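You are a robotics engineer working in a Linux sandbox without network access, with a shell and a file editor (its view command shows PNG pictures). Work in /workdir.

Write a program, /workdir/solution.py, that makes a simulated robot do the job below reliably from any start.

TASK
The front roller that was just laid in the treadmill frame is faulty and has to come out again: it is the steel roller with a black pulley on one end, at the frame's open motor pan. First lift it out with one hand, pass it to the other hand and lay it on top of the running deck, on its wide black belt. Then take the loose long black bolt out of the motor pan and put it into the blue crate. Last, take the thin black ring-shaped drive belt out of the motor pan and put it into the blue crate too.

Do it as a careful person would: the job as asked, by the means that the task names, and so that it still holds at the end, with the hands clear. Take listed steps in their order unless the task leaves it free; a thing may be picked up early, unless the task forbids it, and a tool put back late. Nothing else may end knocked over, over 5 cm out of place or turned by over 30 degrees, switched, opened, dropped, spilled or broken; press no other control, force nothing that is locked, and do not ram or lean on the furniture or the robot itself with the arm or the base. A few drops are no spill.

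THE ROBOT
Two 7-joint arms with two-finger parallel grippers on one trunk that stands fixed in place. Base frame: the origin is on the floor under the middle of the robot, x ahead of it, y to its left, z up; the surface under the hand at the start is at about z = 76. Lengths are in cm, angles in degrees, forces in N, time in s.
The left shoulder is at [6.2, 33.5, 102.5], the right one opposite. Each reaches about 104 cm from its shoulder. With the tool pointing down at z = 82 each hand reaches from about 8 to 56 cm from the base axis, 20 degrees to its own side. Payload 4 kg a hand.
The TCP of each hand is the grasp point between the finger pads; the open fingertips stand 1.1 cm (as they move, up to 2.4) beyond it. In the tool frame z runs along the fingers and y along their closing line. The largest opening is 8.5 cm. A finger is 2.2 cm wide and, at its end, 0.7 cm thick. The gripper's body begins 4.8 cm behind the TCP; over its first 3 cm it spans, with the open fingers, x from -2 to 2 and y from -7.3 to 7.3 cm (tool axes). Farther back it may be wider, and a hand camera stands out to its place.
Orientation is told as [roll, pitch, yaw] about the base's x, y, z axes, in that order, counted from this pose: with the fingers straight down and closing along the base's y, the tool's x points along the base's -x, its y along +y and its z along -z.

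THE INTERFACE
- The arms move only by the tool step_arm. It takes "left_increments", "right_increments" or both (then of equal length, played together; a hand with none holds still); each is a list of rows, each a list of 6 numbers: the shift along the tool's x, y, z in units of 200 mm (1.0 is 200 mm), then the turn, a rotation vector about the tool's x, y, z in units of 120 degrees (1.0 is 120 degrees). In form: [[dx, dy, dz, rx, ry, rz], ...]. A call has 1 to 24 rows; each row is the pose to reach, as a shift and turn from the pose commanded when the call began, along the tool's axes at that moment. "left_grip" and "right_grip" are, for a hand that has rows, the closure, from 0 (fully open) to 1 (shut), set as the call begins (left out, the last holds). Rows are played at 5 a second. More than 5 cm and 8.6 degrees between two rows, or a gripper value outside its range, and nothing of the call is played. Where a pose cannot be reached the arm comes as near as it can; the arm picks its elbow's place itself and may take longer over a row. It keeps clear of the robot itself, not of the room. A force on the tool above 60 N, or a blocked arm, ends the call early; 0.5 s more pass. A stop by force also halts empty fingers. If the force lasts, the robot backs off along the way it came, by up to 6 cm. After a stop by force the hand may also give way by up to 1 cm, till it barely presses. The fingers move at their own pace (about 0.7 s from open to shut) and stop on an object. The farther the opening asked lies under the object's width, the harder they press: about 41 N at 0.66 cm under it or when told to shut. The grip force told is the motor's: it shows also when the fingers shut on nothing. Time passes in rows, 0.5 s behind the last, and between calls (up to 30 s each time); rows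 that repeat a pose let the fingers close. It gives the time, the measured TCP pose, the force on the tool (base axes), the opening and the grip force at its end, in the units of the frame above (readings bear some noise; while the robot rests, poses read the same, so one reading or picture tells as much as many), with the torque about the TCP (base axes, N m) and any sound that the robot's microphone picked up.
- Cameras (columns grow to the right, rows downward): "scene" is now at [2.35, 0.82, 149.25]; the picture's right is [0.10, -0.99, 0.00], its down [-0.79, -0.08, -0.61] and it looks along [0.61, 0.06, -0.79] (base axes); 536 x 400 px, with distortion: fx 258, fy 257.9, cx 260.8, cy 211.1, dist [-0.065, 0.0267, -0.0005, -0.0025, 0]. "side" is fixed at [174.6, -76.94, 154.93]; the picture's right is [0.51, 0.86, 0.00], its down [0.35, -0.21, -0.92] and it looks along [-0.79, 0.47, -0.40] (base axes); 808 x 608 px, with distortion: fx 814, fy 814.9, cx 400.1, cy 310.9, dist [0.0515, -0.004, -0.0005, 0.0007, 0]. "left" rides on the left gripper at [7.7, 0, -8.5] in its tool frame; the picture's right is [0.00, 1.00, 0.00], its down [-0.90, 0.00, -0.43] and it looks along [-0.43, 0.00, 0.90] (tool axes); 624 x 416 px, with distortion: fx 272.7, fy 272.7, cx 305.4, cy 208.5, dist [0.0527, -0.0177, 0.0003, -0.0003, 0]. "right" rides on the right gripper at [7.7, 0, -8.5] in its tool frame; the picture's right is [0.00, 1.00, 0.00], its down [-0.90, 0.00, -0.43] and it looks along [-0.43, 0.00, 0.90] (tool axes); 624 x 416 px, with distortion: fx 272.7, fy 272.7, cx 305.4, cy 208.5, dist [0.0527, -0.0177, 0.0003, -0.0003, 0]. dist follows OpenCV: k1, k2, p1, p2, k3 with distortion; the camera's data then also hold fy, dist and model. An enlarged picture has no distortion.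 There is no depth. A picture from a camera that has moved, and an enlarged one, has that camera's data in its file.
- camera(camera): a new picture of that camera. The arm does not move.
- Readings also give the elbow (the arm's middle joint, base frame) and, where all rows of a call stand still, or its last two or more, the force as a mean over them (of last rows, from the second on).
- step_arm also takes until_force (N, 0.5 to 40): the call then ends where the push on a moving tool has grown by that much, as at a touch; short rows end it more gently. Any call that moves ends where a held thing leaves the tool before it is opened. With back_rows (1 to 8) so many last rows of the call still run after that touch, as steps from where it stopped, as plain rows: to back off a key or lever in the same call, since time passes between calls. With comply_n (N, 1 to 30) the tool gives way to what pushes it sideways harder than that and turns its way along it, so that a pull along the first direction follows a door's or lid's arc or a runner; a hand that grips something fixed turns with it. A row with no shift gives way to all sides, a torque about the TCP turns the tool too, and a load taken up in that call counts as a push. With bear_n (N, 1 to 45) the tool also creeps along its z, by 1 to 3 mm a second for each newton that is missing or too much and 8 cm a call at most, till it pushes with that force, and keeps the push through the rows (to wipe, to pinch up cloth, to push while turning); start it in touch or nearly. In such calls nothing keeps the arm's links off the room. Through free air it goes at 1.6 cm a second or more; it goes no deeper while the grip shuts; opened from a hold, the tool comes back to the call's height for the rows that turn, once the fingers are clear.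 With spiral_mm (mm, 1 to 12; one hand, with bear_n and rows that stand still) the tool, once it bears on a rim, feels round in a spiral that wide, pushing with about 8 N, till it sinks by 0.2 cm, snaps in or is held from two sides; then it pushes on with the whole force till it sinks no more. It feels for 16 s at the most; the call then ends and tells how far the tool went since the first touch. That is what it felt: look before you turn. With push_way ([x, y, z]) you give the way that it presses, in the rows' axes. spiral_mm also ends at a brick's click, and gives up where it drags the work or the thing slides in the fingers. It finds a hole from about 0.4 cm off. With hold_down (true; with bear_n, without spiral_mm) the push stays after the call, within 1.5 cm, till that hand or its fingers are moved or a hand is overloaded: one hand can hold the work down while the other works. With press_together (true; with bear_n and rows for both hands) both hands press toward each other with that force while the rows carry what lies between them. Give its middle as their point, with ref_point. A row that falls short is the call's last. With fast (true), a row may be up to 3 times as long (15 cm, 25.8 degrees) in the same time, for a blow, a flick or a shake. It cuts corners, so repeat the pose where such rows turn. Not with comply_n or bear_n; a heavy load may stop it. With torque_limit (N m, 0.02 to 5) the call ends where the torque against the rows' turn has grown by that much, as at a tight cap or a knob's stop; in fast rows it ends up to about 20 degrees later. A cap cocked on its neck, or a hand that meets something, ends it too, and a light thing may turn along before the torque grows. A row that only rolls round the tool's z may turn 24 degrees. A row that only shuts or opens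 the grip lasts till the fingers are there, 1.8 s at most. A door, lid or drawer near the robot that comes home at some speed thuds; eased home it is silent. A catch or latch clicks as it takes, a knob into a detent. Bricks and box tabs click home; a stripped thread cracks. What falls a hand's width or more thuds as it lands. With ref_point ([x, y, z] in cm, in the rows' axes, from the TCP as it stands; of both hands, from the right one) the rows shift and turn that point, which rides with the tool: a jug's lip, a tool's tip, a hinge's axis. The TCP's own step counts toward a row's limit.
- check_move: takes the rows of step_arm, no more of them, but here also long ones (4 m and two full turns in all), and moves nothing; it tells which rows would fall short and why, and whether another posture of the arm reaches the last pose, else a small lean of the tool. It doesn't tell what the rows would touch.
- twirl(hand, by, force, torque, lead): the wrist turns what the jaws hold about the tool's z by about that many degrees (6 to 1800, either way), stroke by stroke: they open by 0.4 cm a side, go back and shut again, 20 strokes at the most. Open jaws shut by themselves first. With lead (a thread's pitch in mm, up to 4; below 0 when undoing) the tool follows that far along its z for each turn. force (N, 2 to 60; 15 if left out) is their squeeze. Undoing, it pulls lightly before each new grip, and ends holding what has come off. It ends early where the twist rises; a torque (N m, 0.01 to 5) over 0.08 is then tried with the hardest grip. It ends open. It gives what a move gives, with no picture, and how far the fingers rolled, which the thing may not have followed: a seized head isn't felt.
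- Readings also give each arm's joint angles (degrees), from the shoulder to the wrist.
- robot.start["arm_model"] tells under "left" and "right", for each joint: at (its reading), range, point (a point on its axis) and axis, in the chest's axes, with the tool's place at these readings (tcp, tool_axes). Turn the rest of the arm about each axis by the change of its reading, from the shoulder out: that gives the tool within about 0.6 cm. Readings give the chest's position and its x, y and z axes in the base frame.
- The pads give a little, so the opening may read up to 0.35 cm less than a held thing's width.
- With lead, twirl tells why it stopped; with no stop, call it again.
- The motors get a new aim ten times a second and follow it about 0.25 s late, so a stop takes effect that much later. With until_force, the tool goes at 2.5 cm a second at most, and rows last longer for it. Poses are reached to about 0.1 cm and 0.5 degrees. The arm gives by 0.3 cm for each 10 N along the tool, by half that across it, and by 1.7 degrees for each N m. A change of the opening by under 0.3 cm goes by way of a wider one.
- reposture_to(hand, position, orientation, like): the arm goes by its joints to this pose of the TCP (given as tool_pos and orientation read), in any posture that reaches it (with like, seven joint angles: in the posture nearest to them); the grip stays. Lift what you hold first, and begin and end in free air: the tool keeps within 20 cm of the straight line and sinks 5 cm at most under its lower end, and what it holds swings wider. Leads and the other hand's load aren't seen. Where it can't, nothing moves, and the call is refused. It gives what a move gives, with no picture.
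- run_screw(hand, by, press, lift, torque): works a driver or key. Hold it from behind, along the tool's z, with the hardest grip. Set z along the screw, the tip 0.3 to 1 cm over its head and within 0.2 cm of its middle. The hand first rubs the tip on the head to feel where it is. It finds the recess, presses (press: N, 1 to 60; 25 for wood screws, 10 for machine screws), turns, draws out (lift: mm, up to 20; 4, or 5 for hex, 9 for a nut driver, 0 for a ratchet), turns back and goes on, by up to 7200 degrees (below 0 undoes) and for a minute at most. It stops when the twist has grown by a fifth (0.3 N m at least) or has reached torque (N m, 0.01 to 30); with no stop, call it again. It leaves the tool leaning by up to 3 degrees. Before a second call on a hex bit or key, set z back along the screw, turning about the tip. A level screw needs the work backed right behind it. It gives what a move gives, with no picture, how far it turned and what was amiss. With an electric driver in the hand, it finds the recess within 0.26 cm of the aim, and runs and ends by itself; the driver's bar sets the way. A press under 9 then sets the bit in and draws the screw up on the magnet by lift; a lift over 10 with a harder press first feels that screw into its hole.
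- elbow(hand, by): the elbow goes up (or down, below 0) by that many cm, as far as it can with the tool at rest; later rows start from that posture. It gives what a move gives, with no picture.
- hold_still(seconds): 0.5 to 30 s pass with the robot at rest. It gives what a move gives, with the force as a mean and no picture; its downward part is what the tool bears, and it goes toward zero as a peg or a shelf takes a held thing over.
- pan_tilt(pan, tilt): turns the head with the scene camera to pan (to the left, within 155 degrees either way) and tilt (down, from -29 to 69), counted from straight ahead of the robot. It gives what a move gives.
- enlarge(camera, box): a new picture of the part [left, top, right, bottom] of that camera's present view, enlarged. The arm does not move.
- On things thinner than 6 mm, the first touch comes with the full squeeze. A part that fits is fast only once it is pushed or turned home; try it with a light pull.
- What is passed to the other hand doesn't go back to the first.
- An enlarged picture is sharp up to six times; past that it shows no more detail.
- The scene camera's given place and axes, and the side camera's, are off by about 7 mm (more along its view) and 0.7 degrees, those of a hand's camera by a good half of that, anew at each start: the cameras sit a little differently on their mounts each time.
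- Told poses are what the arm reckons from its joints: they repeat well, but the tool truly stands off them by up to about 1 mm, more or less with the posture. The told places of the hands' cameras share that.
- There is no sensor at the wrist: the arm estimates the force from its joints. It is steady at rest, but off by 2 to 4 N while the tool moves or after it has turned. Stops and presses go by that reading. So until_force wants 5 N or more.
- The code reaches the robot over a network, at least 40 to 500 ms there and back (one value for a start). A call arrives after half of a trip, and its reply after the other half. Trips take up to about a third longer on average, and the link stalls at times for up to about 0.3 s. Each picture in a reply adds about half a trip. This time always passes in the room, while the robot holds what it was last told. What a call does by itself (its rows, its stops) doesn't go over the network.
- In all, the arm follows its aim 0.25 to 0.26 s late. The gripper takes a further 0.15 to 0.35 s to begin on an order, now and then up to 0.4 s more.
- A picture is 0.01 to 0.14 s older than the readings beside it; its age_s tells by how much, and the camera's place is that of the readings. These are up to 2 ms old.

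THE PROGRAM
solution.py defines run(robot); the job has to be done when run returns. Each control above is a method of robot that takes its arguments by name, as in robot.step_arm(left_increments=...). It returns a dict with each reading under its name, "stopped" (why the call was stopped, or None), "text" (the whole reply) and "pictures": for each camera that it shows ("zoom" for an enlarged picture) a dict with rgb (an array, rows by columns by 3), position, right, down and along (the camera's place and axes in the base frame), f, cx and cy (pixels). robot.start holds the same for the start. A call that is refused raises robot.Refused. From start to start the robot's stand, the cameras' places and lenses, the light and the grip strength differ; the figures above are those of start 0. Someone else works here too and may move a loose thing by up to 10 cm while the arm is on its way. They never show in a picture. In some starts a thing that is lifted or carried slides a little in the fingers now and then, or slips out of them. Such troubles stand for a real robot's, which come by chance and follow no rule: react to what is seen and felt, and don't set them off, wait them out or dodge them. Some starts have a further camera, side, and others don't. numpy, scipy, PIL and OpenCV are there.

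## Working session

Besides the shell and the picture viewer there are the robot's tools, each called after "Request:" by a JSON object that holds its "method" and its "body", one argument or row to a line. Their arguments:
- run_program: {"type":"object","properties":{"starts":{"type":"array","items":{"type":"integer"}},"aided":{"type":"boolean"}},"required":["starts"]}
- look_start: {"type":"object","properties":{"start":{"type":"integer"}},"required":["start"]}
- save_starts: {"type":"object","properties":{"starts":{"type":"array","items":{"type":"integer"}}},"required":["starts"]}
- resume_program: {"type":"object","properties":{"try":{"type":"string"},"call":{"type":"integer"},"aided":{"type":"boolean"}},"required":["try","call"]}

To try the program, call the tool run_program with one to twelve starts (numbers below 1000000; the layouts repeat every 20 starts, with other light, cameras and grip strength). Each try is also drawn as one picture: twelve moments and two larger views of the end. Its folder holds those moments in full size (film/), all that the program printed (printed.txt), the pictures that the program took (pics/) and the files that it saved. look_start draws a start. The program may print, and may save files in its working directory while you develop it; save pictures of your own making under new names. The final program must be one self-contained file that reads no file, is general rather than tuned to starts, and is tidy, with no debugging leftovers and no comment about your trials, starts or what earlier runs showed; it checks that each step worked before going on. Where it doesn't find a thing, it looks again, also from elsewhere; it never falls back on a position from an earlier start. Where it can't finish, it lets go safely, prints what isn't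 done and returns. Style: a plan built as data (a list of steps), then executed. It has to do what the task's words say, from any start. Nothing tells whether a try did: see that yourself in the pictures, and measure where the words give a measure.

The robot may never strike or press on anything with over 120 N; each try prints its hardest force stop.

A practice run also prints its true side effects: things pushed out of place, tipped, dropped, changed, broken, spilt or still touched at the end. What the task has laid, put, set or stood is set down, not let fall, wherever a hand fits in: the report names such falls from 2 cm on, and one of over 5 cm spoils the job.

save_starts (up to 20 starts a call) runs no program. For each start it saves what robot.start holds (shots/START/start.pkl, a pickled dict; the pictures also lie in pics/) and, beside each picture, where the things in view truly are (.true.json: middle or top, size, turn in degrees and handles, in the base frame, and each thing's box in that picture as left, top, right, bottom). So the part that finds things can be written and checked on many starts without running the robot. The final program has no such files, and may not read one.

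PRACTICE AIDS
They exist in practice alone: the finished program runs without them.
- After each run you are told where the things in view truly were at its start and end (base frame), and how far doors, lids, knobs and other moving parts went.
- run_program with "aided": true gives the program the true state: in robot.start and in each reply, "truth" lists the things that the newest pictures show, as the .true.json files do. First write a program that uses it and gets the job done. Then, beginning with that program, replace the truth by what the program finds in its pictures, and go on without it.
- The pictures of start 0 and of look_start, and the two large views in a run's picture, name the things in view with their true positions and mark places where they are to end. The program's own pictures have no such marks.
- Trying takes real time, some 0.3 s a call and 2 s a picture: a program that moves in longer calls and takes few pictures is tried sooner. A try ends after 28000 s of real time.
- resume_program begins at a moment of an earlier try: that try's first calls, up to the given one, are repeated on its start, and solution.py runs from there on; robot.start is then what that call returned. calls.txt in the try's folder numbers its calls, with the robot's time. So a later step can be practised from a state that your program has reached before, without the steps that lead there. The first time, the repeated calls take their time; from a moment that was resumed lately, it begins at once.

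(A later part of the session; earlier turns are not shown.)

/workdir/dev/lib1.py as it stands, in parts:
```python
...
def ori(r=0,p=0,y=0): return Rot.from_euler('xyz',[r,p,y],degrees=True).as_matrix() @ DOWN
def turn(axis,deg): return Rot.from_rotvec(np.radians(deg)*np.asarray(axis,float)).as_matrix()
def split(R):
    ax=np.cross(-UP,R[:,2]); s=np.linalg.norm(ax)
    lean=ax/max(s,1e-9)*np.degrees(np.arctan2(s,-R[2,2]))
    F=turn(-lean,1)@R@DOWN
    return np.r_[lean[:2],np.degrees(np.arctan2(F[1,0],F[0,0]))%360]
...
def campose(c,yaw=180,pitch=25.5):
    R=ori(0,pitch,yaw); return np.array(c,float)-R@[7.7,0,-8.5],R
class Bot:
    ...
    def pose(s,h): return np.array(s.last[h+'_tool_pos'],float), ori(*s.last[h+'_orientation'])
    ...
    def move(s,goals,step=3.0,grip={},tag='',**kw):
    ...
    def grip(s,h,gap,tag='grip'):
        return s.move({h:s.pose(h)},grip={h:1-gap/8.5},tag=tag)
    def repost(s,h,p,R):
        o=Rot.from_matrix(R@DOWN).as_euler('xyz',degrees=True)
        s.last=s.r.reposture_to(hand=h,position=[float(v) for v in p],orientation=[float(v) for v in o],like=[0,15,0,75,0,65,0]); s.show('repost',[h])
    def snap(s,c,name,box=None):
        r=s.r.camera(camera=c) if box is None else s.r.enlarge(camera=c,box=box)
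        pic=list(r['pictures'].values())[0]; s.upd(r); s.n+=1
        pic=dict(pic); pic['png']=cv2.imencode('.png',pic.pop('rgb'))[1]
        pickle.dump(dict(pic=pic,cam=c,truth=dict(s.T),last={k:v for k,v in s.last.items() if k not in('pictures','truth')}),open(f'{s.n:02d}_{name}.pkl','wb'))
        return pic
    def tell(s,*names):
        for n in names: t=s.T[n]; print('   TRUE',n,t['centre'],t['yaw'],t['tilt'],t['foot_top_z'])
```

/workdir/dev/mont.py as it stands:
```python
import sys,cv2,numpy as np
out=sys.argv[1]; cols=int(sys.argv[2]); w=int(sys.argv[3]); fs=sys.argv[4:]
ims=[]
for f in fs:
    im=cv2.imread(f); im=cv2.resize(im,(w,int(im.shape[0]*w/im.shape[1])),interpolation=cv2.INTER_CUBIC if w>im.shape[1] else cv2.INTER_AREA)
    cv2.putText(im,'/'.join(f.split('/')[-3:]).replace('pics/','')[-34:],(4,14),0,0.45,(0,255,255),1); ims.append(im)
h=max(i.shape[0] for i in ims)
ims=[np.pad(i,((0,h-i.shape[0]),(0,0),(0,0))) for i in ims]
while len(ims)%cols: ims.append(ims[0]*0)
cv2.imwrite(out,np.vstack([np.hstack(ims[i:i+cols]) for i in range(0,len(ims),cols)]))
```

```bash
cd /workdir; P=runs/004_start0; head -24 $P/printed.txt | cut -c1-260; python3 dev/mont.py dev/z.png 3 600 $(ls $P/pics/*.png | grep -v 000_ | sed -n '1p;2p;5p;6p;7p;8p;10p;12p;13p')
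```

```text
repost 8.4 None l [56.68, 29.99, 121.03] [0.1, 25.3, 179.8] F [-0.4, -1.0, 2.0] T [0.12, 0.11, -0.09] gap 8.51 0.0 q [7, 8, 3, 72, 0, 73, -3]
repost 16.3 None r [54.73, -30.02, 121.02] [0.1, 25.5, 179.9] F [-4.7, -1.7, -1.4] T [0.14, -0.69, 0.2] gap 8.51 0.1 q [0, 6, -6, 75, 3, 73, -5]
 19.9 None r [62.8, -22.76, 99.47] [0.0, 4.2, 178.2] F [-3.3, -1.9, -1.8] T [0.33, -0.4, 0.11] gap 6.53 0.1 q [7, 36, -6, 65, 4, 74, -15]
 24.1 None r [63.02, -22.83, 91.62] [-0.1, 4.7, 178.2] F [-2.4, 0.2, 0.1] T [-0.01, -0.08, 0.08] gap 6.53 0.0 q [7, 39, -5, 74, 5, 61, -15]
grip 26.1 None r [63.01, -22.9, 91.63] [0.1, 4.7, 177.9] F [-0.3, 0.9, 1.5] T [-0.14, 0.22, 0.02] gap 4.16 39.6 q [7, 39, -5, 74, 5, 62, -16]
 28.8 None r [62.9, -22.91, 101.52] [-0.4, 4.8, 177.8] F [0.5, -1.1, -14.0] T [0.16, 0.03, 0.01] gap 4.16 40.5 q [7, 35, -5, 63, 4, 76, -15]
   TRUE front roller [58.3, -22.7, 100.7] -92.0 5 [95.3, 106.2]
   TRUE drive belt [58.3, -31.0, 88.5] -90.0 9 [86.9, 90.1]
 34.0 None r [67.79, 3.11, 100.95] [-49.6, -0.6, -179.7] F [-1.6, 0.9, -12.0] T [-0.09, -0.21, -0.17] gap 4.16 40.6 q [0, 54, -28, 52, -27, 65, -6]
 34.0 None l [63.63, 12.25, 108.75] [49.8, 0.2, -179.6] F [-0.1, 1.4, 4.9] T [0.55, -0.06, -0.11] gap 8.51 0.1 q [-7, 39, -8, 62, -44, 81, 8]
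   TRUE front roller [63.2, 3.4, 100.7] -90.0 47 [95.5, 105.9]
3 every row is in reach
3.5 every row is in reach
4 every row is in reach
4.5 every row is in reach
5 every row is in reach
6 every row is in reach
 42.2 None l [63.47, 2.97, 100.99] [50.1, 0.0, 179.9] F [0.9, -1.1, -4.1] T [-0.29, 0.14, -0.09] gap 8.51 0.1 q [0, 44, -10, 69, -46, 67, 11]
grip 44.7 None l [63.54, 3.14, 100.87] [50.0, -0.3, -179.9] F [-0.5, 3.0, -2.6] T [-0.22, -0.04, 0.1] gap 4.13 40.6 q [0, 44, -10, 69, -46, 67, 10]
both 44.7 None l [63.54, 3.14, 100.87] [50.0, -0.3, -179.9] F [-0.5, 3.0, -2.6] T [-0.22, -0.04, 0.1] gap 4.13 40.6 q [0, 44, -10, 69, -46, 67, 10]
both 44.7 None r [67.88, 2.89, 101.13] [-49.6, -0.6, -179.7] F [-1.2, -1.3, -8.7] T [-0.35, -0.17, -0.27] gap 4.16 40.1 q [0, 54, -28, 51, -27, 65, -6]
grip 47.1 None r [67.81, 3.09, 100.95] [-49.8, -0.1, -179.6] F [-1.0, 1.1, 2.8] T [-0.32, 0.05, 0.07] gap 8.51 0.1 q [0, 54, -28, 52, -27, 64, -5]
both 47.1 None l [63.46, 2.91, 100.59] [50.1, -0.7, 180.0] F [0.1, -1.2, -8.7] T [-0.1, 0.22, -0.02] gap 4.13 40.7 q [0, 44, -10, 69, -46, 67, 10]
both 47.1 None r [67.81, 3.09, 100.95] [-49.8, -0.1, -179.6] F [-1.0, 1.1, 2.8] T [-0.32, 0.05, 0.07] gap 8.51 0.1 q [0, 54, -28, 52, -27, 64, -5]
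```

View /workdir/dev/z.png

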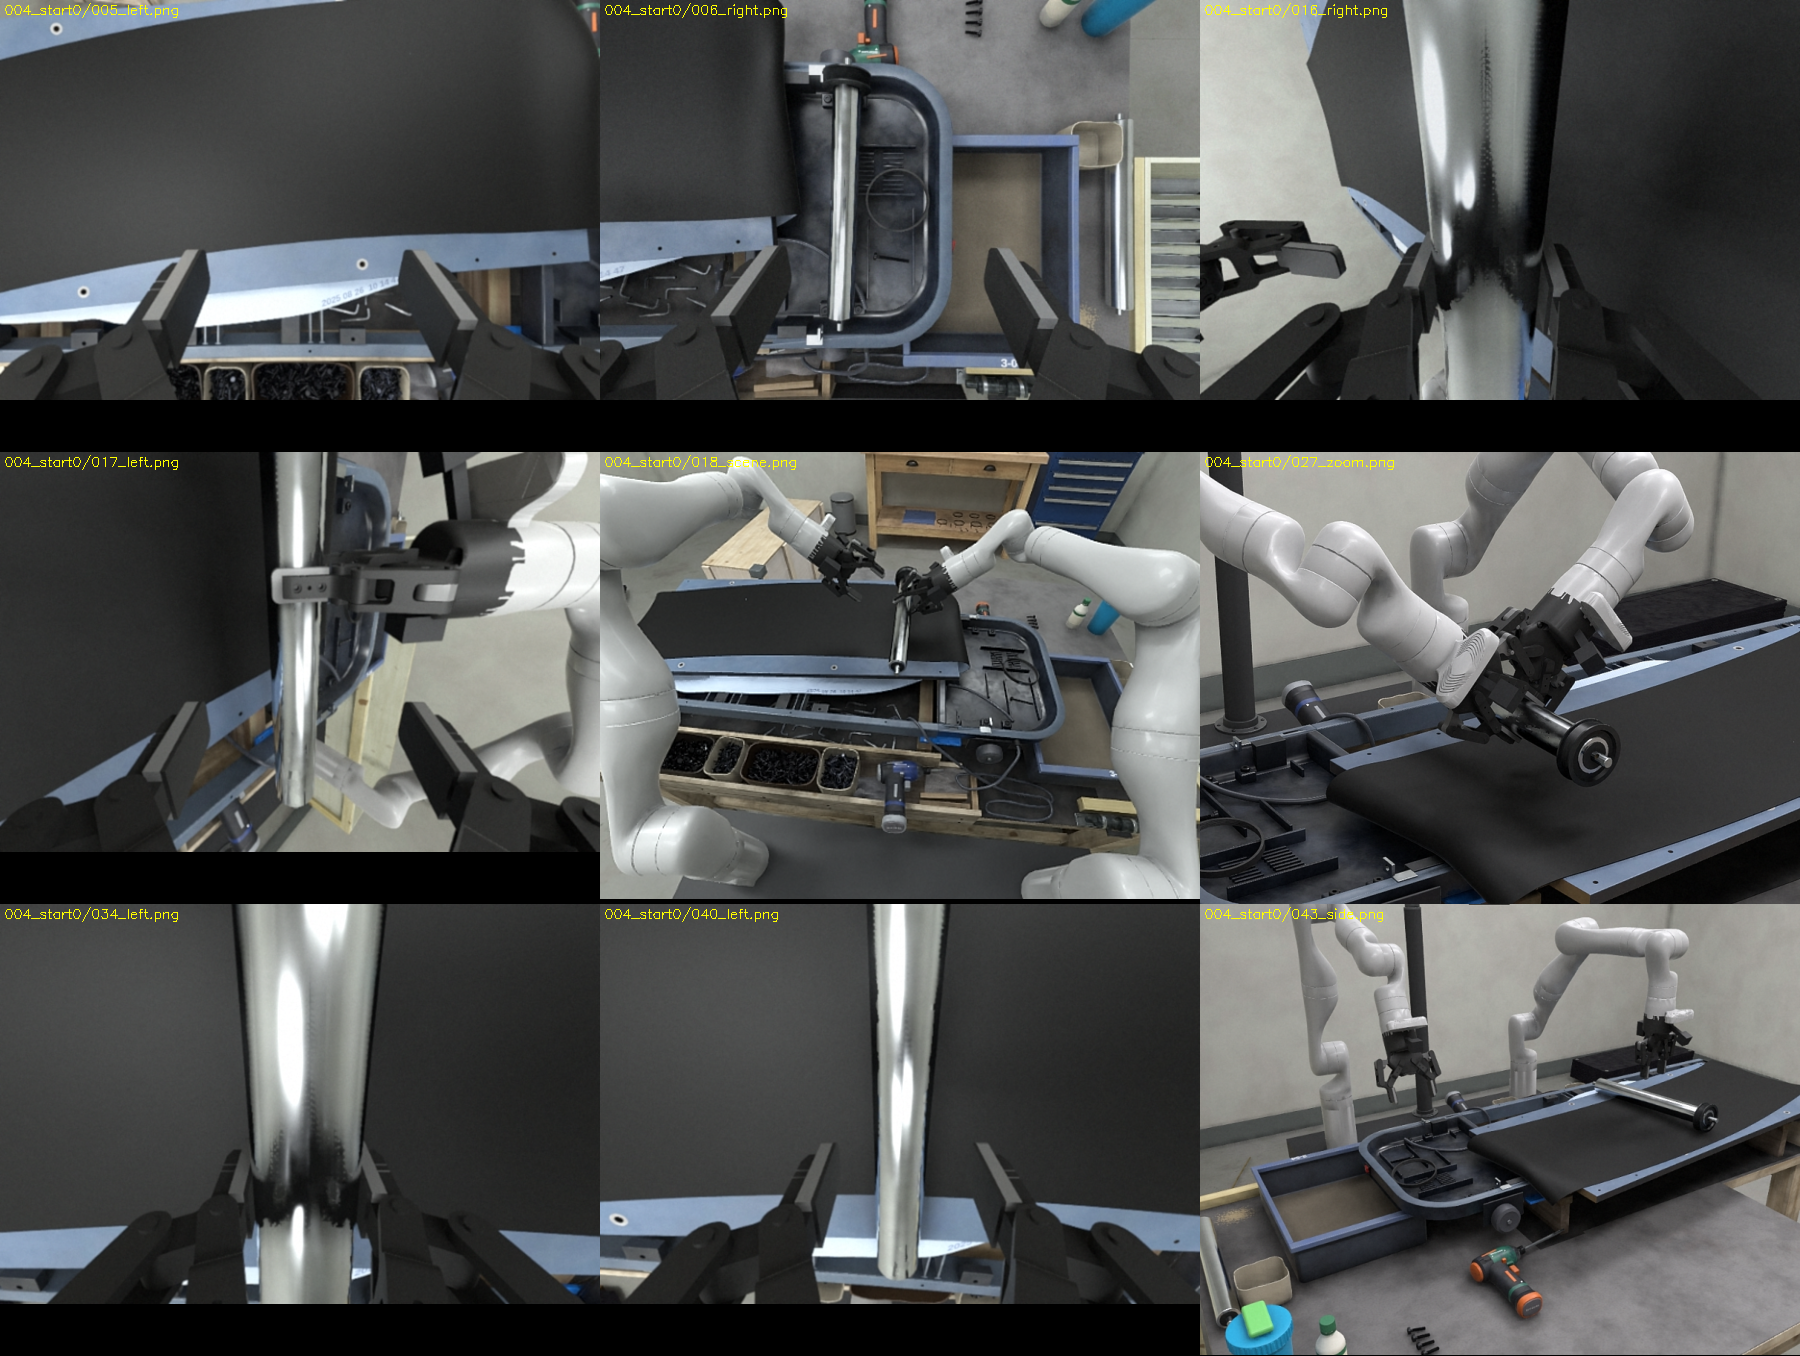

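```bash
cd /workdir; cat > dev/aided2.py <<'E'
def zoom(b,name,pt,size):
    p,R=b.pose('right'); c=p+R@[7.7,0,-8.5]; P=b.r.start['pictures']['right']
    d=R.T@(pt-c); z=d@[-0.43,0,0.903]; u=d[1]/z*P['f']+P['cx']; v=d@[-0.903,0,-0.43]/z*P['f']+P['cy']; h=size/2/z*P['f']
    b.snap('right',name,[int(max(0,u-1.5*h)),int(max(0,v-h)),int(min(624,u+1.5*h)),int(min(416,v+h))])
def run(robot):
    import sys; out=sys.stdout; sys.stdout=open('log.txt','w')
    try: go(robot)
    finally: sys.stdout.close(); sys.stdout=out
def go(robot):
    b=Bot(robot); A=np.array; rng=np.random.default_rng(int(robot.start['pictures']['right']['rgb'].sum()))
    b.repost('left',*campose([62,30,137])); b.repost('right',*campose([62,-28,135]))
    b.snap('left','deck'); b.snap('right','survey')
    c=b.c('front roller'); ax=ori(0,4.5,178)[:,0]; S=b.c('running deck')-[68.3,35,91.2]
    b.move({'right':campose(c+[3,-8,33]),'left':campose([72,28,130])}); b.snap('right','roller'); b.snap('left','deck')
    b.move({'right':campose(c+[3,8,33])}); b.snap('right','roller')
    c=b.c('front roller')
    g=c+ax*4.5+[0,0,0.2]; R=ori(0,4.5,178)
    b.move({'right':(g+[0,0,8],R)}); b.snap('right','pre'); b.tell('front roller')
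    b.move({'right':(g,R)},step=1,until_force=10,grip={'right':1-6.5/8.5})
    b.grip('right',0)
    b.move({'right':(g+[0,0,10],R)},step=1)
    H=A([67,3,101.]); X=A([1.,0,0])
    Rr=turn(X,50)@ori(0,0,180); Rl=turn(X,-50)@ori(0,0,180)
    L=H-X*4.5
    b.move({'right':(H,Rr),'left':(L-Rl[:,2]*12,Rl)},step=2)
    b.snap('right','held'); b.snap('left','hand'); b.tell('front roller','drive belt','roller bolt')
    b.move({'left':(L,Rl)},step=1,until_force=12)
    b.grip('left',0)
    b.grip('right',8.5)
    b.move({'right':(H-Rr[:,2]*12,Rr)},step=1.5)
    D=b.c('running deck')+[-3.3,0,0]; D[2]=101
    b.move({'left':((D+L)/2,ori(0,0,187)),'right':campose(S+[60,-24,120])},step=2)
    Rd=turn([0,1,0],-10)@ori(0,0,277 if rng.random()<.5 else 97)
    b.move({'left':(D,Rd)},step=2)
    b.snap('left','held'); b.tell('front roller')
    b.move({'left':(D-[0,0,9],Rd)},step=0.4,until_force=14)
    b.grip('left',6)
    b.move({'left':(D+[0,0,3],Rd)},step=1.5,grip={'left':0})
    b.move({'left':campose([64,30,130])}); b.snap('left','laid'); b.tell('front roller')
    b.move({'right':campose(S+[53,-50,120])}); b.snap('right','crate')
    for it in range(2):
        for o in ([62,-19,120],[55,-25,120],[64,-31,120]):
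            b.move({'right':campose(S+o)}); b.snap('right',f'pan{it}')
        b.tell('drive belt','roller bolt','blue parts crate')
        for n,sz in (('drive belt',15),('roller bolt',10)):
            for o in ([4,3,23],[-1,-4,23]):
                b.move({'right':campose(b.c(n)+o)}); zoom(b,n.split()[1]+str(it),b.c(n),sz)
        if it: break
        p=b.c('roller bolt'); R=ori(0,0,263)
        b.move({'right':(p+[0,0,9],R)}); b.snap('right','prebolt'); b.tell('roller bolt'); p=b.c('roller bolt')
        b.move({'right':(p+[0,0,6],R)},grip={'right':1-3/8.5})
        b.move({'right':(p+[0,0,1],R)},step=.25,until_force=7)
        b.move({'right':(b.pose('right')[0]+[0,0,0.35],R)})
        b.grip('right',0)
        b.move({'right':(p+[0,0,9],R)},step=1)
        q=S+[rng.uniform(43,66),rng.uniform(-32,-19),96]; R=ori(0,0,rng.uniform(90,270))
        b.move({'right':(q,R)}); b.snap('right','heldbolt'); b.move({'right':(q-[0,0,6],R)},step=.5,until_force=7); b.grip('right',3)
        b.move({'right':(q+[0,0,3],R)})
        p=b.c('drive belt')+[5.2,0,0]; R=turn([0,1,0],-8)@ori(0,0,270)
        b.move({'right':(p+[0,0,9],R)},grip={'right':0}); b.snap('right','prebelt'); b.tell('drive belt'); p=b.c('drive belt')+[5.0,0,0]
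        b.move({'right':(p+[0,0,6],R)},grip={'right':1-2.5/8.5})
        b.move({'right':(p+[0,0,2.1],R)},step=.25,until_force=7)
        b.grip('right',0)
        b.move({'right':(p+[0,0,9],R)},step=1); b.snap('right','heldbelt'); b.tell('drive belt')
        R=turn(UP,rng.uniform(-180,0))@R
        q=S+[rng.uniform(45,62),rng.uniform(-30,-21),97]+turn(UP,split(R)[2]-270)@[5,0,0]
        b.move({'right':(q,R)}); b.move({'right':(q-[0,0,6],R)},step=.5,until_force=7); b.grip('right',2.5)
        b.move({'right':(q+[0,0,4],R)},step=1); b.grip('right',8.5)
    b.snap('left','laid'); b.tell('front roller')
E
cat dev/lib1.py dev/aided2.py > solution.py
```

```text
(no output)
```

Request:
{"method": "run_program", "body": {
  "starts": [1,2,3,4,6,10,13,18],
  "aided": true
}}

```text
start 1: the program ran to its end; ended at 149 s after 85 calls; force stops 0; side effects: none; picture: runs/005_start1/film.png
truly, at the start (base frame, cm): front roller middle [63.4, -27.7, 90.9], turned -92.0 degrees; running deck middle [73.3, 30.0, 91.2], turned -85.0 degrees; roller bolt middle [53.5, -35.1, 87.3], turned 0.0 degrees; blue parts crate middle [54.8, -52.2, 80.9], turned -90.0 degrees; drive belt middle [63.3, -36.0, 88.5], turned -90.0 degrees; treadmill base frame middle [62.2, 18.5, 87.9], turned -90.0 degrees; treadmill plug middle [49.0, -2.1, 79.4], turned -145.0 degrees; black hex key middle [53.2, -1.2, 76.2], turned 28.0 degrees; black hex key middle [53.3, 7.6, 76.2], turned -96.0 degrees; black hex key middle [49.7, 4.9, 76.2], turned -112.0 degrees; loose motor cable middle [52.7, -24.4, 87.7]; black hex key middle [54.3, 10.6, 76.2], turned 82.0 degrees; motor pan screw middle [45.6, -29.8, 88.0], turned -90.0 degrees; motor pan screw middle [45.4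, -24.5, 88.0], turned -90.0 degrees; black hex key middle [50.2, 12.1, 76.2], turned 81.0 degrees; black hex key middle [44.2, 7.7, 76.2], turned 90.0 degrees
truly, at the end (base frame, cm): front roller middle [70.8, 30.2, 95.2], turned 178.0 degrees; running deck middle [73.3, 30.0, 91.2], turned -85.0 degrees; roller bolt middle [67.9, -39.7, 87.4], turned -57.0 degrees; blue parts crate middle [54.8, -52.2, 80.9], turned -90.0 degrees; drive belt middle [63.7, -36.5, 88.5], turned -81.0 degrees; red mains switch middle [55.9, -44.9, 88.7], turned to -12.0 degrees (shut -12.0, open 12.0); motor pan screw middle [79.4, -29.8, 88.0], turned -90.0 degrees; loose motor cable middle [52.7, -24.4, 87.7]; motor pan screw middle [79.6, -24.5, 88.0], turned -90.0 degrees; running belt middle [70.0, 30.0, 91.1], its own corners [[49.1, 78.4, 91.6], [61.1, -20.3, 89.2], [92.9, -17.9, 89.2], [81.1, 82.5, 91.8]], 100% lying open; far transport wheel middle [86.7, -25.5, 85.3], turned to -0.0 degrees (shut 0.0, open 360.0); near transport wheel middle [38.3, -25.5, 85.3], turned to -0.0 degrees (shut 0.0, open 360.0); treadmill base frame middle [62.2, 18.5, 87.9], turned -90.0 degrees; empty plastic tub middle [74.0, -73.0, 79.0], turned 0.0 degrees; green cordless driver middle [95.7, -30.6, 78.5], turned 90.0 degrees; green cordless driver direction switch middle [93.6, -30.3, 79.0], slid to 0.4 (shut -0.4, open 0.4)
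truly, parts that move: near transport wheel turns from 0 (shut) to 360 (open) degrees: 0 at the start, 0 to 0 on the way, -0 at the end; blue cordless driver bit turns from 0 (shut) to 360 (open) degrees: -0 at the start, -0 to -0 on the way, -0 at the end; far transport wheel turns from 0 (shut) to 360 (open) degrees: 0 at the start, 0 to 0 on the way, -0 at the end; red mains switch turns from -12 (shut) to 12 (open) degrees: -12 at the start, -12 to -12 on the way, -12 at the end; green cordless driver bit turns from 0 (shut) to 360 (open) degrees: -0 at the start, -0 to -0 on the way, -0 at the end; green cordless driver direction switch slides from -4 (shut) to 4 (open) mm: 4 at the start, 4 to 4 on the way, 4 at the end; green cordless driver trigger slides from 0 (shut) to 7 (open) mm: -0 at the start, -0 to -0 on the way, -0 at the end

start 2: the program ran to its end; ended at 166 s after 85 calls; force stops 0; side effects: none; picture: runs/005_start2/film.png
truly, at the start (base frame, cm): front roller middle [58.4, -27.7, 90.9], turned -92.0 degrees; running deck middle [68.3, 30.0, 91.2], turned -85.0 degrees; roller bolt middle [48.5, -35.1, 87.3], turned 0.0 degrees; blue parts crate middle [49.8, -52.2, 80.9], turned -90.0 degrees; drive belt middle [58.3, -36.0, 88.5], turned -90.0 degrees; treadmill base frame middle [57.2, 18.5, 87.9], turned -90.0 degrees; treadmill plug middle [44.0, -2.1, 79.4], turned -145.0 degrees; black hex key middle [48.2, -1.2, 76.2], turned 28.0 degrees; motor pan screw middle [40.6, -29.8, 88.0], turned -90.0 degrees; black hex key middle [48.3, 7.6, 76.2], turned -96.0 degrees; loose motor cable middle [47.7, -24.4, 87.7]; black hex key middle [49.3, 10.6, 76.2], turned 82.0 degrees; black hex key middle [44.7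, 4.9, 76.2], turned -112.0 degrees; red mains switch middle [50.9, -44.9, 88.7], turned to -12.0 degrees (shut -12.0, open 12.0); black hex key middle [45.2, 12.1, 76.2], turned 81.0 degrees; running belt middle [65.0, 30.0, 91.1], its own corners [[44.1, 78.4, 91.6], [56.1, -20.3, 89.2], [87.9, -17.9, 89.2], [76.1, 82.5, 91.8]], 100% lying open
truly, at the end (base frame, cm): front roller middle [65.2, 29.7, 95.3], turned -12.0 degrees; running deck middle [68.3, 30.0, 91.2], turned -85.0 degrees; roller bolt middle [45.4, -32.8, 87.9], turned 13.0 degrees; blue parts crate middle [49.8, -52.2, 80.9], turned -90.0 degrees; drive belt middle [57.7, -34.8, 88.7], turned -113.0 degrees; motor pan screw middle [40.6, -29.8, 88.0], turned -90.0 degrees; red mains switch middle [50.9, -44.9, 88.7], turned to -12.0 degrees (shut -12.0, open 12.0); motor pan screw middle [40.4, -24.5, 88.0], turned -90.0 degrees; loose motor cable middle [47.7, -24.4, 87.7]; near transport wheel middle [33.3, -25.5, 85.3], turned to 0.0 degrees (shut 0.0, open 360.0); mains cord middle [28.5, -27.3, 80.5]; running belt middle [65.0, 30.0, 91.1], its own corners [[44.1, 78.4, 91.6], [56.0, -20.3, 89.2], [87.9, -17.9, 89.2], [76.1, 82.5, 91.8]], 100% lying open; grey rag middle [27.8, -16.2, 79.0], its own corners [[24.0, -11.0, 79.0], [24.7, -21.2, 79.3], [31.5, -20.9, 78.6], [31.3, -11.4, 78.7]], 83% lying open; blue cordless driver bit middle [29.4, -11.3, 80.8], turned to -0.0 degrees (shut 0.0, open 360.0); wooden shim middle [23.6, -15.2, 79.8], turned -86.0 degrees; wooden shim middle [21.8, -15.5, 79.5], turned -89.0 degrees
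truly, parts that move: red mains switch turns from -12 (shut) to 12 (open) degrees: -12 at the start, -12 to -12 on the way, -12 at the end; near transport wheel turns from 0 (shut) to 360 (open) degrees: 0 at the start, 0 to 0 on the way, 0 at the end; far transport wheel turns from 0 (shut) to 360 (open) degrees: 0 at the start, 0 to 0 on the way, 0 at the end; green cordless driver bit turns from 0 (shut) to 360 (open) degrees: -0 at the start, -0 to -0 on the way, -0 at the end; green cordless driver direction switch slides from -4 (shut) to 4 (open) mm: 4 at the start, 4 to 4 on the way, 4 at the end; green cordless driver trigger slides from 0 (shut) to 7 (open) mm: -0 at the start, -0 to -0 on the way, -0 at the end; blue cordless driver bit turns from 0 (shut) to 360 (open) degrees: -0 at the start, -0 to -0 on the way, -0 at the end

start 3: the program ran to its end; ended at 154 s after 86 calls; force stops 0; side effects: front roller was let fall 3 cm into its place; picture: runs/005_start3/film.png
truly, at the start (base frame, cm): front roller middle [58.4, -22.7, 90.9], turned -92.0 degrees; running deck middle [68.3, 35.0, 91.2], turned -85.0 degrees; roller bolt middle [48.5, -30.1, 87.3], turned 0.0 degrees; blue parts crate middle [49.8, -47.2, 80.9], turned -90.0 degrees; drive belt middle [58.3, -31.0, 88.5], turned -90.0 degrees; treadmill base frame middle [57.2, 23.5, 87.9], turned -90.0 degrees; motor pan screw middle [40.6, -24.8, 88.0], turned -90.0 degrees; motor pan screw middle [40.4, -19.5, 88.0], turned -90.0 degrees; near transport wheel middle [33.3, -20.5, 85.3], turned to 0.0 degrees (shut 0.0, open 360.0); loose motor cable middle [47.7, -19.4, 87.7]; treadmill plug middle [44.0, 2.9, 79.4], turned -145.0 degrees; black hex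 key middle [48.2, 3.8, 76.2], turned 28.0 degrees; black hex key middle [48.3, 12.6, 76.2], turned -96.0 degrees; black hex key middle [44.7, 9.9, 76.2], turned -112.0 degrees; black hex key middle [49.3, 15.6, 76.2], turned 82.0 degrees; mains cord middle [28.5, -22.3, 80.5]
truly, at the end (base frame, cm): front roller middle [58.3, 16.5, 95.0], turned -63.0 degrees; running deck middle [68.4, 35.0, 91.2], turned -85.0 degrees; roller bolt middle [45.8, -21.6, 87.7], turned 98.0 degrees; blue parts crate middle [49.8, -47.2, 80.9], turned -90.0 degrees; drive belt middle [58.4, -31.1, 88.5], turned -89.0 degrees; motor pan screw middle [40.6, -24.8, 88.0], turned -90.0 degrees; motor pan screw middle [40.4, -19.5, 88.0], turned -90.0 degrees; loose motor cable middle [47.1, -19.2, 88.1]; near transport wheel middle [33.3, -20.5, 85.3], turned to -0.0 degrees (shut 0.0, open 360.0); mains cord middle [28.5, -22.3, 80.5]; running belt middle [65.1, 35.1, 91.1], its own corners [[44.2, 83.3, 91.9], [56.1, -15.3, 89.5], [87.9, -12.8, 89.1], [76.1, 87.5, 91.8]], 100% lying open; grey rag middle [27.8, -11.2, 79.0], its own corners [[24.0, -6.0, 79.0], [24.7, -16.2, 79.3], [31.5, -15.9, 78.6], [31.3, -6.4, 78.7]], 83% lying open; blue cordless driver bit middle [29.4, -6.3, 80.8], turned to -0.0 degrees (shut 0.0, open 360.0); wooden shim middle [23.6, -10.2, 79.8], turned -86.0 degrees; wooden shim middle [21.8, -10.5, 79.5], turned -89.0 degrees; treadmill base frame middle [57.2, 23.5, 87.9], turned -90.0 degrees
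truly, parts that move: near transport wheel turns from 0 (shut) to 360 (open) degrees: 0 at the start, 0 to 0 on the way, -0 at the end; blue cordless driver bit turns from 0 (shut) to 360 (open) degrees: -0 at the start, -0 to -0 on the way, -0 at the end; far transport wheel turns from 0 (shut) to 360 (open) degrees: 0 at the start, 0 to 0 on the way, -0 at the end; red mains switch turns from -12 (shut) to 12 (open) degrees: -12 at the start, -12 to -12 on the way, -12 at the end; green cordless driver bit turns from 0 (shut) to 360 (open) degrees: -0 at the start, -0 to -0 on the way, -0 at the end; green cordless driver direction switch slides from -4 (shut) to 4 (open) mm: 4 at the start, 4 to 4 on the way, 4 at the end; green cordless driver trigger slides from 0 (shut) to 7 (open) mm: -0 at the start, -0 to -0 on the way, -0 at the end

start 4: the program ran to its end; ended at 158 s after 86 calls; force stops 0; side effects: none; picture: runs/005_start4/film.png
truly, at the start (base frame, cm): front roller middle [63.4, -27.7, 90.9], turned -92.0 degrees; running deck middle [73.3, 30.0, 91.2], turned -85.0 degrees; roller bolt middle [53.5, -35.1, 87.3], turned 0.0 degrees; blue parts crate middle [54.8, -52.2, 80.9], turned -90.0 degrees; drive belt middle [63.3, -36.0, 88.5], turned -90.0 degrees; treadmill base frame middle [62.2, 18.5, 87.9], turned -90.0 degrees; motor pan screw middle [45.6, -29.8, 88.0], turned -90.0 degrees; motor pan screw middle [45.4, -24.5, 88.0], turned -90.0 degrees; treadmill plug middle [49.0, -2.1, 79.4], turned -145.0 degrees; red mains switch middle [55.9, -44.9, 88.7], turned to -12.0 degrees (shut -12.0, open 12.0); near transport wheel middle [38.3, -25.5, 85.3], turned to 0.0 degrees (shut 0.0, open 360.0);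 loose motor cable middle [52.7, -24.4, 87.7]; black hex key middle [53.2, -1.2, 76.2], turned 28.0 degrees; black hex key middle [49.7, 4.9, 76.2], turned -112.0 degrees; black hex key middle [53.3, 7.6, 76.2], turned -96.0 degrees; black hex key middle [54.3, 10.6, 76.2], turned 82.0 degrees
truly, at the end (base frame, cm): front roller middle [65.3, 11.6, 95.0], turned 77.0 degrees; running deck middle [73.4, 30.0, 91.2], turned -85.0 degrees; roller bolt middle [64.4, -32.4, 88.8], turned -91.0 degrees; blue parts crate middle [54.8, -52.2, 80.9], turned -90.0 degrees; drive belt middle [64.0, -35.2, 88.6], turned -94.0 degrees; red mains switch middle [55.9, -44.9, 88.7], turned to -12.0 degrees (shut -12.0, open 12.0); loose motor cable middle [52.8, -24.5, 87.7]; motor pan screw middle [45.6, -29.8, 88.0], turned -90.0 degrees; motor pan screw middle [79.4, -29.8, 88.0], turned -90.0 degrees; motor pan screw middle [79.6, -24.5, 88.0], turned -90.0 degrees; near transport wheel middle [38.3, -25.5, 85.3], turned to 0.0 degrees (shut 0.0, open 360.0); running belt middle [70.2, 30.1, 91.1], its own corners [[49.3, 77.9, 92.4], [61.1, -20.2, 89.4], [92.9, -17.8, 89.3], [81.1, 82.6, 91.7]], 100% lying open; far transport wheel middle [86.7, -25.5, 85.3], turned to 0.0 degrees (shut 0.0, open 360.0); mains cord middle [33.5, -27.2, 80.5]; treadmill base frame middle [62.2, 18.5, 87.9], turned -90.0 degrees; green cordless driver bit middle [89.7, -21.1, 78.7], turned to -0.0 degrees (shut 0.0, open 360.0)
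truly, parts that move: red mains switch turns from -12 (shut) to 12 (open) degrees: -12 at the start, -12 to -12 on the way, -12 at the end; near transport wheel turns from 0 (shut) to 360 (open) degrees: 0 at the start, 0 to 0 on the way, 0 at the end; blue cordless driver bit turns from 0 (shut) to 360 (open) degrees: -0 at the start, -0 to -0 on the way, -0 at the end; far transport wheel turns from 0 (shut) to 360 (open) degrees: 0 at the start, 0 to 0 on the way, 0 at the end; green cordless driver bit turns from 0 (shut) to 360 (open) degrees: -0 at the start, -0 to -0 on the way, -0 at the end; green cordless driver direction switch slides from -4 (shut) to 4 (open) mm: 4 at the start, 4 to 4 on the way, 4 at the end; green cordless driver trigger slides from 0 (shut) to 7 (open) mm: -0 at the start, -0 to -0 on the way, -0 at the end

start 6: the program ran to its end; ended at 149 s after 86 calls; force stops 0; side effects: none; picture: runs/005_start6/film.png
truly, at the start (base frame, cm): front roller middle [58.4, -22.7, 90.9], turned -92.0 degrees; running deck middle [68.3, 35.0, 91.2], turned -85.0 degrees; roller bolt middle [48.5, -30.1, 87.3], turned 0.0 degrees; blue parts crate middle [49.8, -47.2, 80.9], turned -90.0 degrees; drive belt middle [58.3, -31.0, 88.5], turned -90.0 degrees; motor pan screw middle [40.6, -24.8, 88.0], turned -90.0 degrees; motor pan screw middle [40.4, -19.5, 88.0], turned -90.0 degrees; treadmill base frame middle [57.2, 23.5, 87.9], turned -90.0 degrees; loose motor cable middle [47.7, -19.4, 87.7]; near transport wheel middle [33.3, -20.5, 85.3], turned to 0.0 degrees (shut 0.0, open 360.0); red mains switch middle [50.9, -39.9, 88.7], turned to -12.0 degrees (shut -12.0, open 12.0); treadmill plug middle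 [44.0, 2.9, 79.4], turned -145.0 degrees; blue cordless driver direction switch middle [26.0, 0.1, 82.6], slid to 0.4 (shut -0.4, open 0.4); blue cordless driver middle [23.9, 0.3, 83.0], turned -87.0 degrees; mains cord middle [28.5, -22.3, 80.5]; blue cordless driver trigger middle [24.5, -1.5, 82.8], slid to -0.0 (shut 0.0, open 0.7)
truly, at the end (base frame, cm): front roller middle [65.5, 34.9, 95.2], turned -2.0 degrees; running deck middle [68.3, 35.0, 91.2], turned -85.0 degrees; roller bolt middle [52.6, -25.5, 88.2], turned 64.0 degrees; blue parts crate middle [49.8, -47.2, 80.9], turned -90.0 degrees; drive belt middle [61.2, -24.7, 88.2], turned 147.0 degrees; motor pan screw middle [40.6, -24.8, 88.0], turned -90.0 degrees; red mains switch middle [50.9, -39.9, 88.7], turned to -12.0 degrees (shut -12.0, open 12.0); loose motor cable middle [47.7, -19.4, 87.7]; motor pan screw middle [40.4, -19.5, 88.0], turned -90.0 degrees; near transport wheel middle [33.3, -20.5, 85.3], turned to 0.0 degrees (shut 0.0, open 360.0); running belt middle [65.0, 35.0, 91.1], its own corners [[44.1, 83.4, 91.6], [56.1, -15.3, 89.2], [87.9, -12.9, 89.2], [76.1, 87.5, 91.8]], 100% lying open; mains cord middle [28.5, -22.3, 80.5]; motor pan screw middle [74.4, -24.8, 88.0], turned -90.0 degrees; treadmill base frame middle [57.2, 23.5, 87.9], turned -90.0 degrees; grey rag middle [27.8, -11.2, 79.0], its own corners [[24.0, -6.0, 79.0], [24.7, -16.2, 79.3], [31.5, -15.9, 78.6], [31.3, -6.4, 78.7]], 83% lying open; blue cordless driver bit middle [29.4, -6.3, 80.8], turned to -0.0 degrees (shut 0.0, open 360.0)
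truly, parts that move: near transport wheel turns from 0 (shut) to 360 (open) degrees: 0 at the start, 0 to 0 on the way, 0 at the end; red mains switch turns from -12 (shut) to 12 (open) degrees: -12 at the start, -12 to -12 on the way, -12 at the end; blue cordless driver direction switch slides from -4 (shut) to 4 (open) mm: 4 at the start, 4 to 4 on the way, 4 at the end; blue cordless driver trigger slides from 0 (shut) to 7 (open) mm: -0 at the start, -0 to -0 on the way, -0 at the end; far transport wheel turns from 0 (shut) to 360 (open) degrees: 0 at the start, 0 to 0 on the way, 0 at the end; green cordless driver bit turns from 0 (shut) to 360 (open) degrees: -0 at the start, -0 to -0 on the way, -0 at the end; green cordless driver direction switch slides from -4 (shut) to 4 (open) mm: 4 at the start, 4 to 4 on the way, 4 at the end; blue cordless driver bit turns from 0 (shut) to 360 (open) degrees: -0 at the start, -0 to -0 on the way, -0 at the end

start 10: the program ran to its end; ended at 168 s after 86 calls; force stops 0; side effects: none; picture: runs/005_start10/film.png
truly, at the start (base frame, cm): front roller middle [63.4, -12.7, 90.9], turned -92.0 degrees; running deck middle [73.3, 45.0, 91.2], turned -85.0 degrees; roller bolt middle [53.5, -20.0, 87.3], turned 0.0 degrees; blue parts crate middle [54.8, -37.2, 80.9], turned -90.0 degrees; drive belt middle [63.3, -21.0, 88.5], turned -90.0 degrees; motor pan screw middle [45.6, -14.8, 88.0], turned -90.0 degrees; motor pan screw middle [45.4, -9.5, 88.0], turned -90.0 degrees; near transport wheel middle [38.3, -10.5, 85.3], turned to 0.0 degrees (shut 0.0, open 360.0); loose motor cable middle [52.7, -9.3, 87.7]; red mains switch middle [55.9, -29.8, 88.7], turned to -12.0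 degrees (shut -12.0, open 12.0); blue cordless driver direction switch middle [31.0, 10.1, 82.6], slid to 0.4 (shut -0.4, open 0.4); treadmill plug middle [49.0, 12.9, 79.4], turned -145.0 degrees; blue cordless driver middle [28.9, 10.3, 83.0], turned -87.0 degrees; blue cordless driver bit middle [34.4, 3.7, 80.8], turned to -0.0 degrees (shut 0.0, open 360.0); blue cordless driver trigger middle [29.5, 8.5, 82.8], slid to -0.0 (shut 0.0, open 0.7); treadmill base frame middle [62.2, 33.5, 87.9], turned -90.0 degrees
truly, at the end (base frame, cm): front roller middle [70.4, 45.1, 95.2], turned -2.0 degrees; running deck middle [73.3, 45.0, 91.2], turned -85.0 degrees; roller bolt middle [51.9, -21.1, 87.4], turned 136.0 degrees; blue parts crate middle [54.8, -37.2, 80.9], turned -90.0 degrees; drive belt middle [63.6, -21.4, 88.4], turned -85.0 degrees; red mains switch middle [55.9, -29.8, 88.7], turned to -12.0 degrees (shut -12.0, open 12.0); motor pan screw middle [45.6, -14.8, 88.0], turned -90.0 degrees; motor pan screw middle [45.4, -9.5, 88.0], turned -90.0 degrees; loose motor cable middle [52.7, -9.3, 87.7]; near transport wheel middle [38.3, -10.5, 85.3], turned to -0.0 degrees (shut 0.0, open 360.0); mains cord middle [33.5, -12.3, 80.5]; treadmill base frame middle [62.2, 33.5, 87.9], turned -90.0 degrees; running belt middle [70.0, 45.1, 91.1], its own corners [[49.1, 93.4, 91.6], [61.1, -5.3, 89.2], [92.9, -2.9, 89.2], [81.0, 97.5, 91.8]], 100% lying open; grey rag middle [32.8, -1.2, 79.0], its own corners [[29.0, 4.0, 79.0], [29.7, -6.2, 79.3], [36.6, -5.9, 78.6], [36.3, 3.6, 78.7]], 83% lying open; motor pan screw middle [79.4, -14.8, 88.0], turned -90.0 degrees; blue cordless driver bit middle [34.4, 3.7, 80.8], turned to -0.0 degrees (shut 0.0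, open 360.0)
truly, parts that move: near transport wheel turns from 0 (shut) to 360 (open) degrees: 0 at the start, 0 to 0 on the way, -0 at the end; red mains switch turns from -12 (shut) to 12 (open) degrees: -12 at the start, -12 to -12 on the way, -12 at the end; blue cordless driver direction switch slides from -4 (shut) to 4 (open) mm: 4 at the start, 4 to 4 on the way, 4 at the end; blue cordless driver bit turns from 0 (shut) to 360 (open) degrees: -0 at the start, -0 to -0 on the way, -0 at the end; blue cordless driver trigger slides from 0 (shut) to 7 (open) mm: -0 at the start, -0 to -0 on the way, -0 at the end; far transport wheel turns from 0 (shut) to 360 (open) degrees: 0 at the start, 0 to 0 on the way, -0 at the end; green cordless driver bit turns from 0 (shut) to 360 (open) degrees: -0 at the start, -0 to -0 on the way, -0 at the end; green cordless driver direction switch slides from -4 (shut) to 4 (open) mm: 4 at the start, 4 to 4 on the way, 4 at the end

start 13: the program ran to its end; ended at 169 s after 86 calls; force stops 0; side effects: front roller was let fall 3 cm into its place; picture: runs/005_start13/film.png
truly, at the start (base frame, cm): front roller middle [63.4, -27.7, 90.9], turned -92.0 degrees; running deck middle [73.3, 30.0, 91.2], turned -85.0 degrees; roller bolt middle [53.5, -35.1, 87.3], turned 0.0 degrees; blue parts crate middle [54.8, -52.2, 80.9], turned -90.0 degrees; drive belt middle [63.3, -36.0, 88.5], turned -90.0 degrees; treadmill base frame middle [62.2, 18.5, 87.9], turned -90.0 degrees; treadmill plug middle [49.0, -2.1, 79.4], turned -145.0 degrees; loose motor cable middle [52.7, -24.4, 87.7]; motor pan screw middle [45.4, -24.5, 88.0], turned -90.0 degrees; black hex key middle [53.2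, -1.2, 76.2], turned 28.0 degrees; black hex key middle [49.7, 4.9, 76.2], turned -112.0 degrees; black hex key middle [53.3, 7.6, 76.2], turned -96.0 degrees; motor pan screw middle [45.6, -29.8, 88.0], turned -90.0 degrees; black hex key middle [42.2, -2.9, 76.2], turned 176.0 degrees; black hex key middle [54.3, 10.6, 76.2], turned 82.0 degrees; black hex key middle [42.8, 3.3, 76.2], turned -115.0 degrees
truly, at the end (base frame, cm): front roller middle [63.1, 6.0, 94.9], turned 85.0 degrees; running deck middle [73.4, 30.0, 91.2], turned -85.0 degrees; roller bolt middle [66.5, -24.1, 87.3], turned -6.0 degrees; blue parts crate middle [54.8, -52.2, 80.9], turned -90.0 degrees; drive belt middle [63.6, -36.2, 88.5], turned -88.0 degrees; loose motor cable middle [52.8, -24.5, 87.7]; motor pan screw middle [79.4, -29.8, 88.0], turned -90.0 degrees; red mains switch middle [55.9, -44.9, 88.7], turned to -12.0 degrees (shut -12.0, open 12.0); motor pan screw middle [79.6, -24.5, 88.0], turned -90.0 degrees; near transport wheel middle [38.3, -25.5, 85.3], turned to 0.0 degrees (shut 0.0, open 360.0); far transport wheel middle [86.7, -25.5, 85.3], turned to 0.0 degrees (shut 0.0, open 360.0); running belt middle [70.1, 30.0, 91.1], its own corners [[49.1, 78.3, 91.8], [61.0, -20.2, 89.4], [92.9, -17.8, 89.1], [81.1, 82.5, 91.8]], 100% lying open; mains cord middle [34.2, -26.3, 80.6]; green cordless driver bit middle [89.7, -21.1, 78.7], turned to -0.0 degrees (shut 0.0, open 360.0); treadmill base frame middle [62.2, 18.5, 87.9], turned -90.0 degrees; black hex key middle [53.2, -1.2, 76.2], turned 28.0 degrees
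truly, parts that move: near transport wheel turns from 0 (shut) to 360 (open) degrees: 0 at the start, 0 to 0 on the way, 0 at the end; red mains switch turns from -12 (shut) to 12 (open) degrees: -12 at the start, -12 to -12 on the way, -12 at the end; blue cordless driver bit turns from 0 (shut) to 360 (open) degrees: -0 at the start, -0 to -0 on the way, -0 at the end; far transport wheel turns from 0 (shut) to 360 (open) degrees: 0 at the start, 0 to 0 on the way, 0 at the end; green cordless driver bit turns from 0 (shut) to 360 (open) degrees: -0 at the start, -0 to -0 on the way, -0 at the end; green cordless driver direction switch slides from -4 (shut) to 4 (open) mm: 4 at the start, 4 to 4 on the way, 4 at the end; green cordless driver trigger slides from 0 (shut) to 7 (open) mm: -0 at the start, -0 to -0 on the way, -0 at the end

start 18: the program ran to its end; ended at 182 s after 86 calls; force stops 0; side effects: none; picture: runs/005_start18/film.png
truly, at the start (base frame, cm): front roller middle [63.4, -12.7, 90.9], turned -92.0 degrees; running deck middle [73.3, 45.0, 91.2], turned -85.0 degrees; roller bolt middle [53.5, -20.0, 87.3], turned 0.0 degrees; blue parts crate middle [54.8, -37.2, 80.9], turned -90.0 degrees; drive belt middle [63.3, -21.0, 88.5], turned -90.0 degrees; motor pan screw middle [45.4, -9.5, 88.0], turned -90.0 degrees; loose motor cable middle [52.7, -9.3, 87.7]; motor pan screw middle [45.6, -14.8, 88.0], turned -90.0 degrees; blue cordless driver direction switch middle [31.0, 10.1, 82.6], slid to 0.4 (shut -0.4, open 0.4); blue cordless driver middle [28.9, 10.3, 83.0], turned -87.0 degrees; blue cordless driver trigger middle [29.5, 8.5, 82.8], slid to -0.0 (shut 0.0, open 0.7); treadmill plug middle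 [49.0, 12.9, 79.4], turned -145.0 degrees; blue cordless driver bit middle [34.4, 3.7, 80.8], turned to -0.0 degrees (shut 0.0, open 360.0); near transport wheel middle [38.3, -10.5, 85.3], turned to 0.0 degrees (shut 0.0, open 360.0); treadmill base frame middle [62.2, 33.5, 87.9], turned -90.0 degrees; red mains switch middle [55.9, -29.8, 88.7], turned to -12.0 degrees (shut -12.0, open 12.0)
truly, at the end (base frame, cm): front roller middle [69.6, 45.2, 95.2], turned 16.0 degrees; running deck middle [73.3, 45.0, 91.2], turned -85.0 degrees; roller bolt middle [48.2, -19.7, 87.3], turned -43.0 degrees; blue parts crate middle [54.8, -37.2, 80.9], turned -90.0 degrees; drive belt middle [63.5, -20.9, 88.5], turned -91.0 degrees; motor pan screw middle [45.6, -14.8, 88.0], turned -90.0 degrees; red mains switch middle [55.9, -29.8, 88.7], turned to -12.0 degrees (shut -12.0, open 12.0); motor pan screw middle [45.4, -9.5, 88.0], turned -90.0 degrees; near transport wheel middle [38.3, -10.5, 85.3], turned to 0.0 degrees (shut 0.0, open 360.0); loose motor cable middle [52.8, -9.4, 87.7]; mains cord middle [33.5, -12.3, 80.5]; treadmill base frame middle [62.2, 33.5, 87.9], turned -90.0 degrees; grey rag middle [32.8, -1.2, 79.0], its own corners [[29.0, 4.0, 79.0], [29.7, -6.2, 79.3], [36.6, -5.9, 78.6], [36.3, 3.6, 78.7]], 83% lying open; running belt middle [70.0, 45.1, 91.1], its own corners [[49.1, 93.4, 91.6], [61.1, -5.3, 89.4], [92.9, -2.8, 89.3], [81.0, 97.5, 91.8]], 100% lying open; wooden shim middle [28.6, -0.2, 79.8], turned -86.0 degrees; blue cordless driver bit middle [34.4, 3.7, 80.8], turned to -0.0 degrees (shut 0.0, open 360.0)
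truly, parts that move: blue cordless driver direction switch slides from -4 (shut) to 4 (open) mm: 4 at the start, 4 to 4 on the way, 4 at the end; blue cordless driver trigger slides from 0 (shut) to 7 (open) mm: -0 at the start, -0 to -0 on the way, -0 at the end; blue cordless driver bit turns from 0 (shut) to 360 (open) degrees: -0 at the start, -0 to -0 on the way, -0 at the end; near transport wheel turns from 0 (shut) to 360 (open) degrees: 0 at the start, 0 to 0 on the way, 0 at the end; red mains switch turns from -12 (shut) to 12 (open) degrees: -12 at the start, -12 to -12 on the way, -12 at the end; far transport wheel turns from 0 (shut) to 360 (open) degrees: 0 at the start, 0 to 0 on the way, 0 at the end; green cordless driver bit turns from 0 (shut) to 360 (open) degrees: -0 at the start, -0 to -0 on the way, -0 at the end; green cordless driver direction switch slides from -4 (shut) to 4 (open) mm: 4 at the start, 4 to 4 on the way, 4 at the end
```

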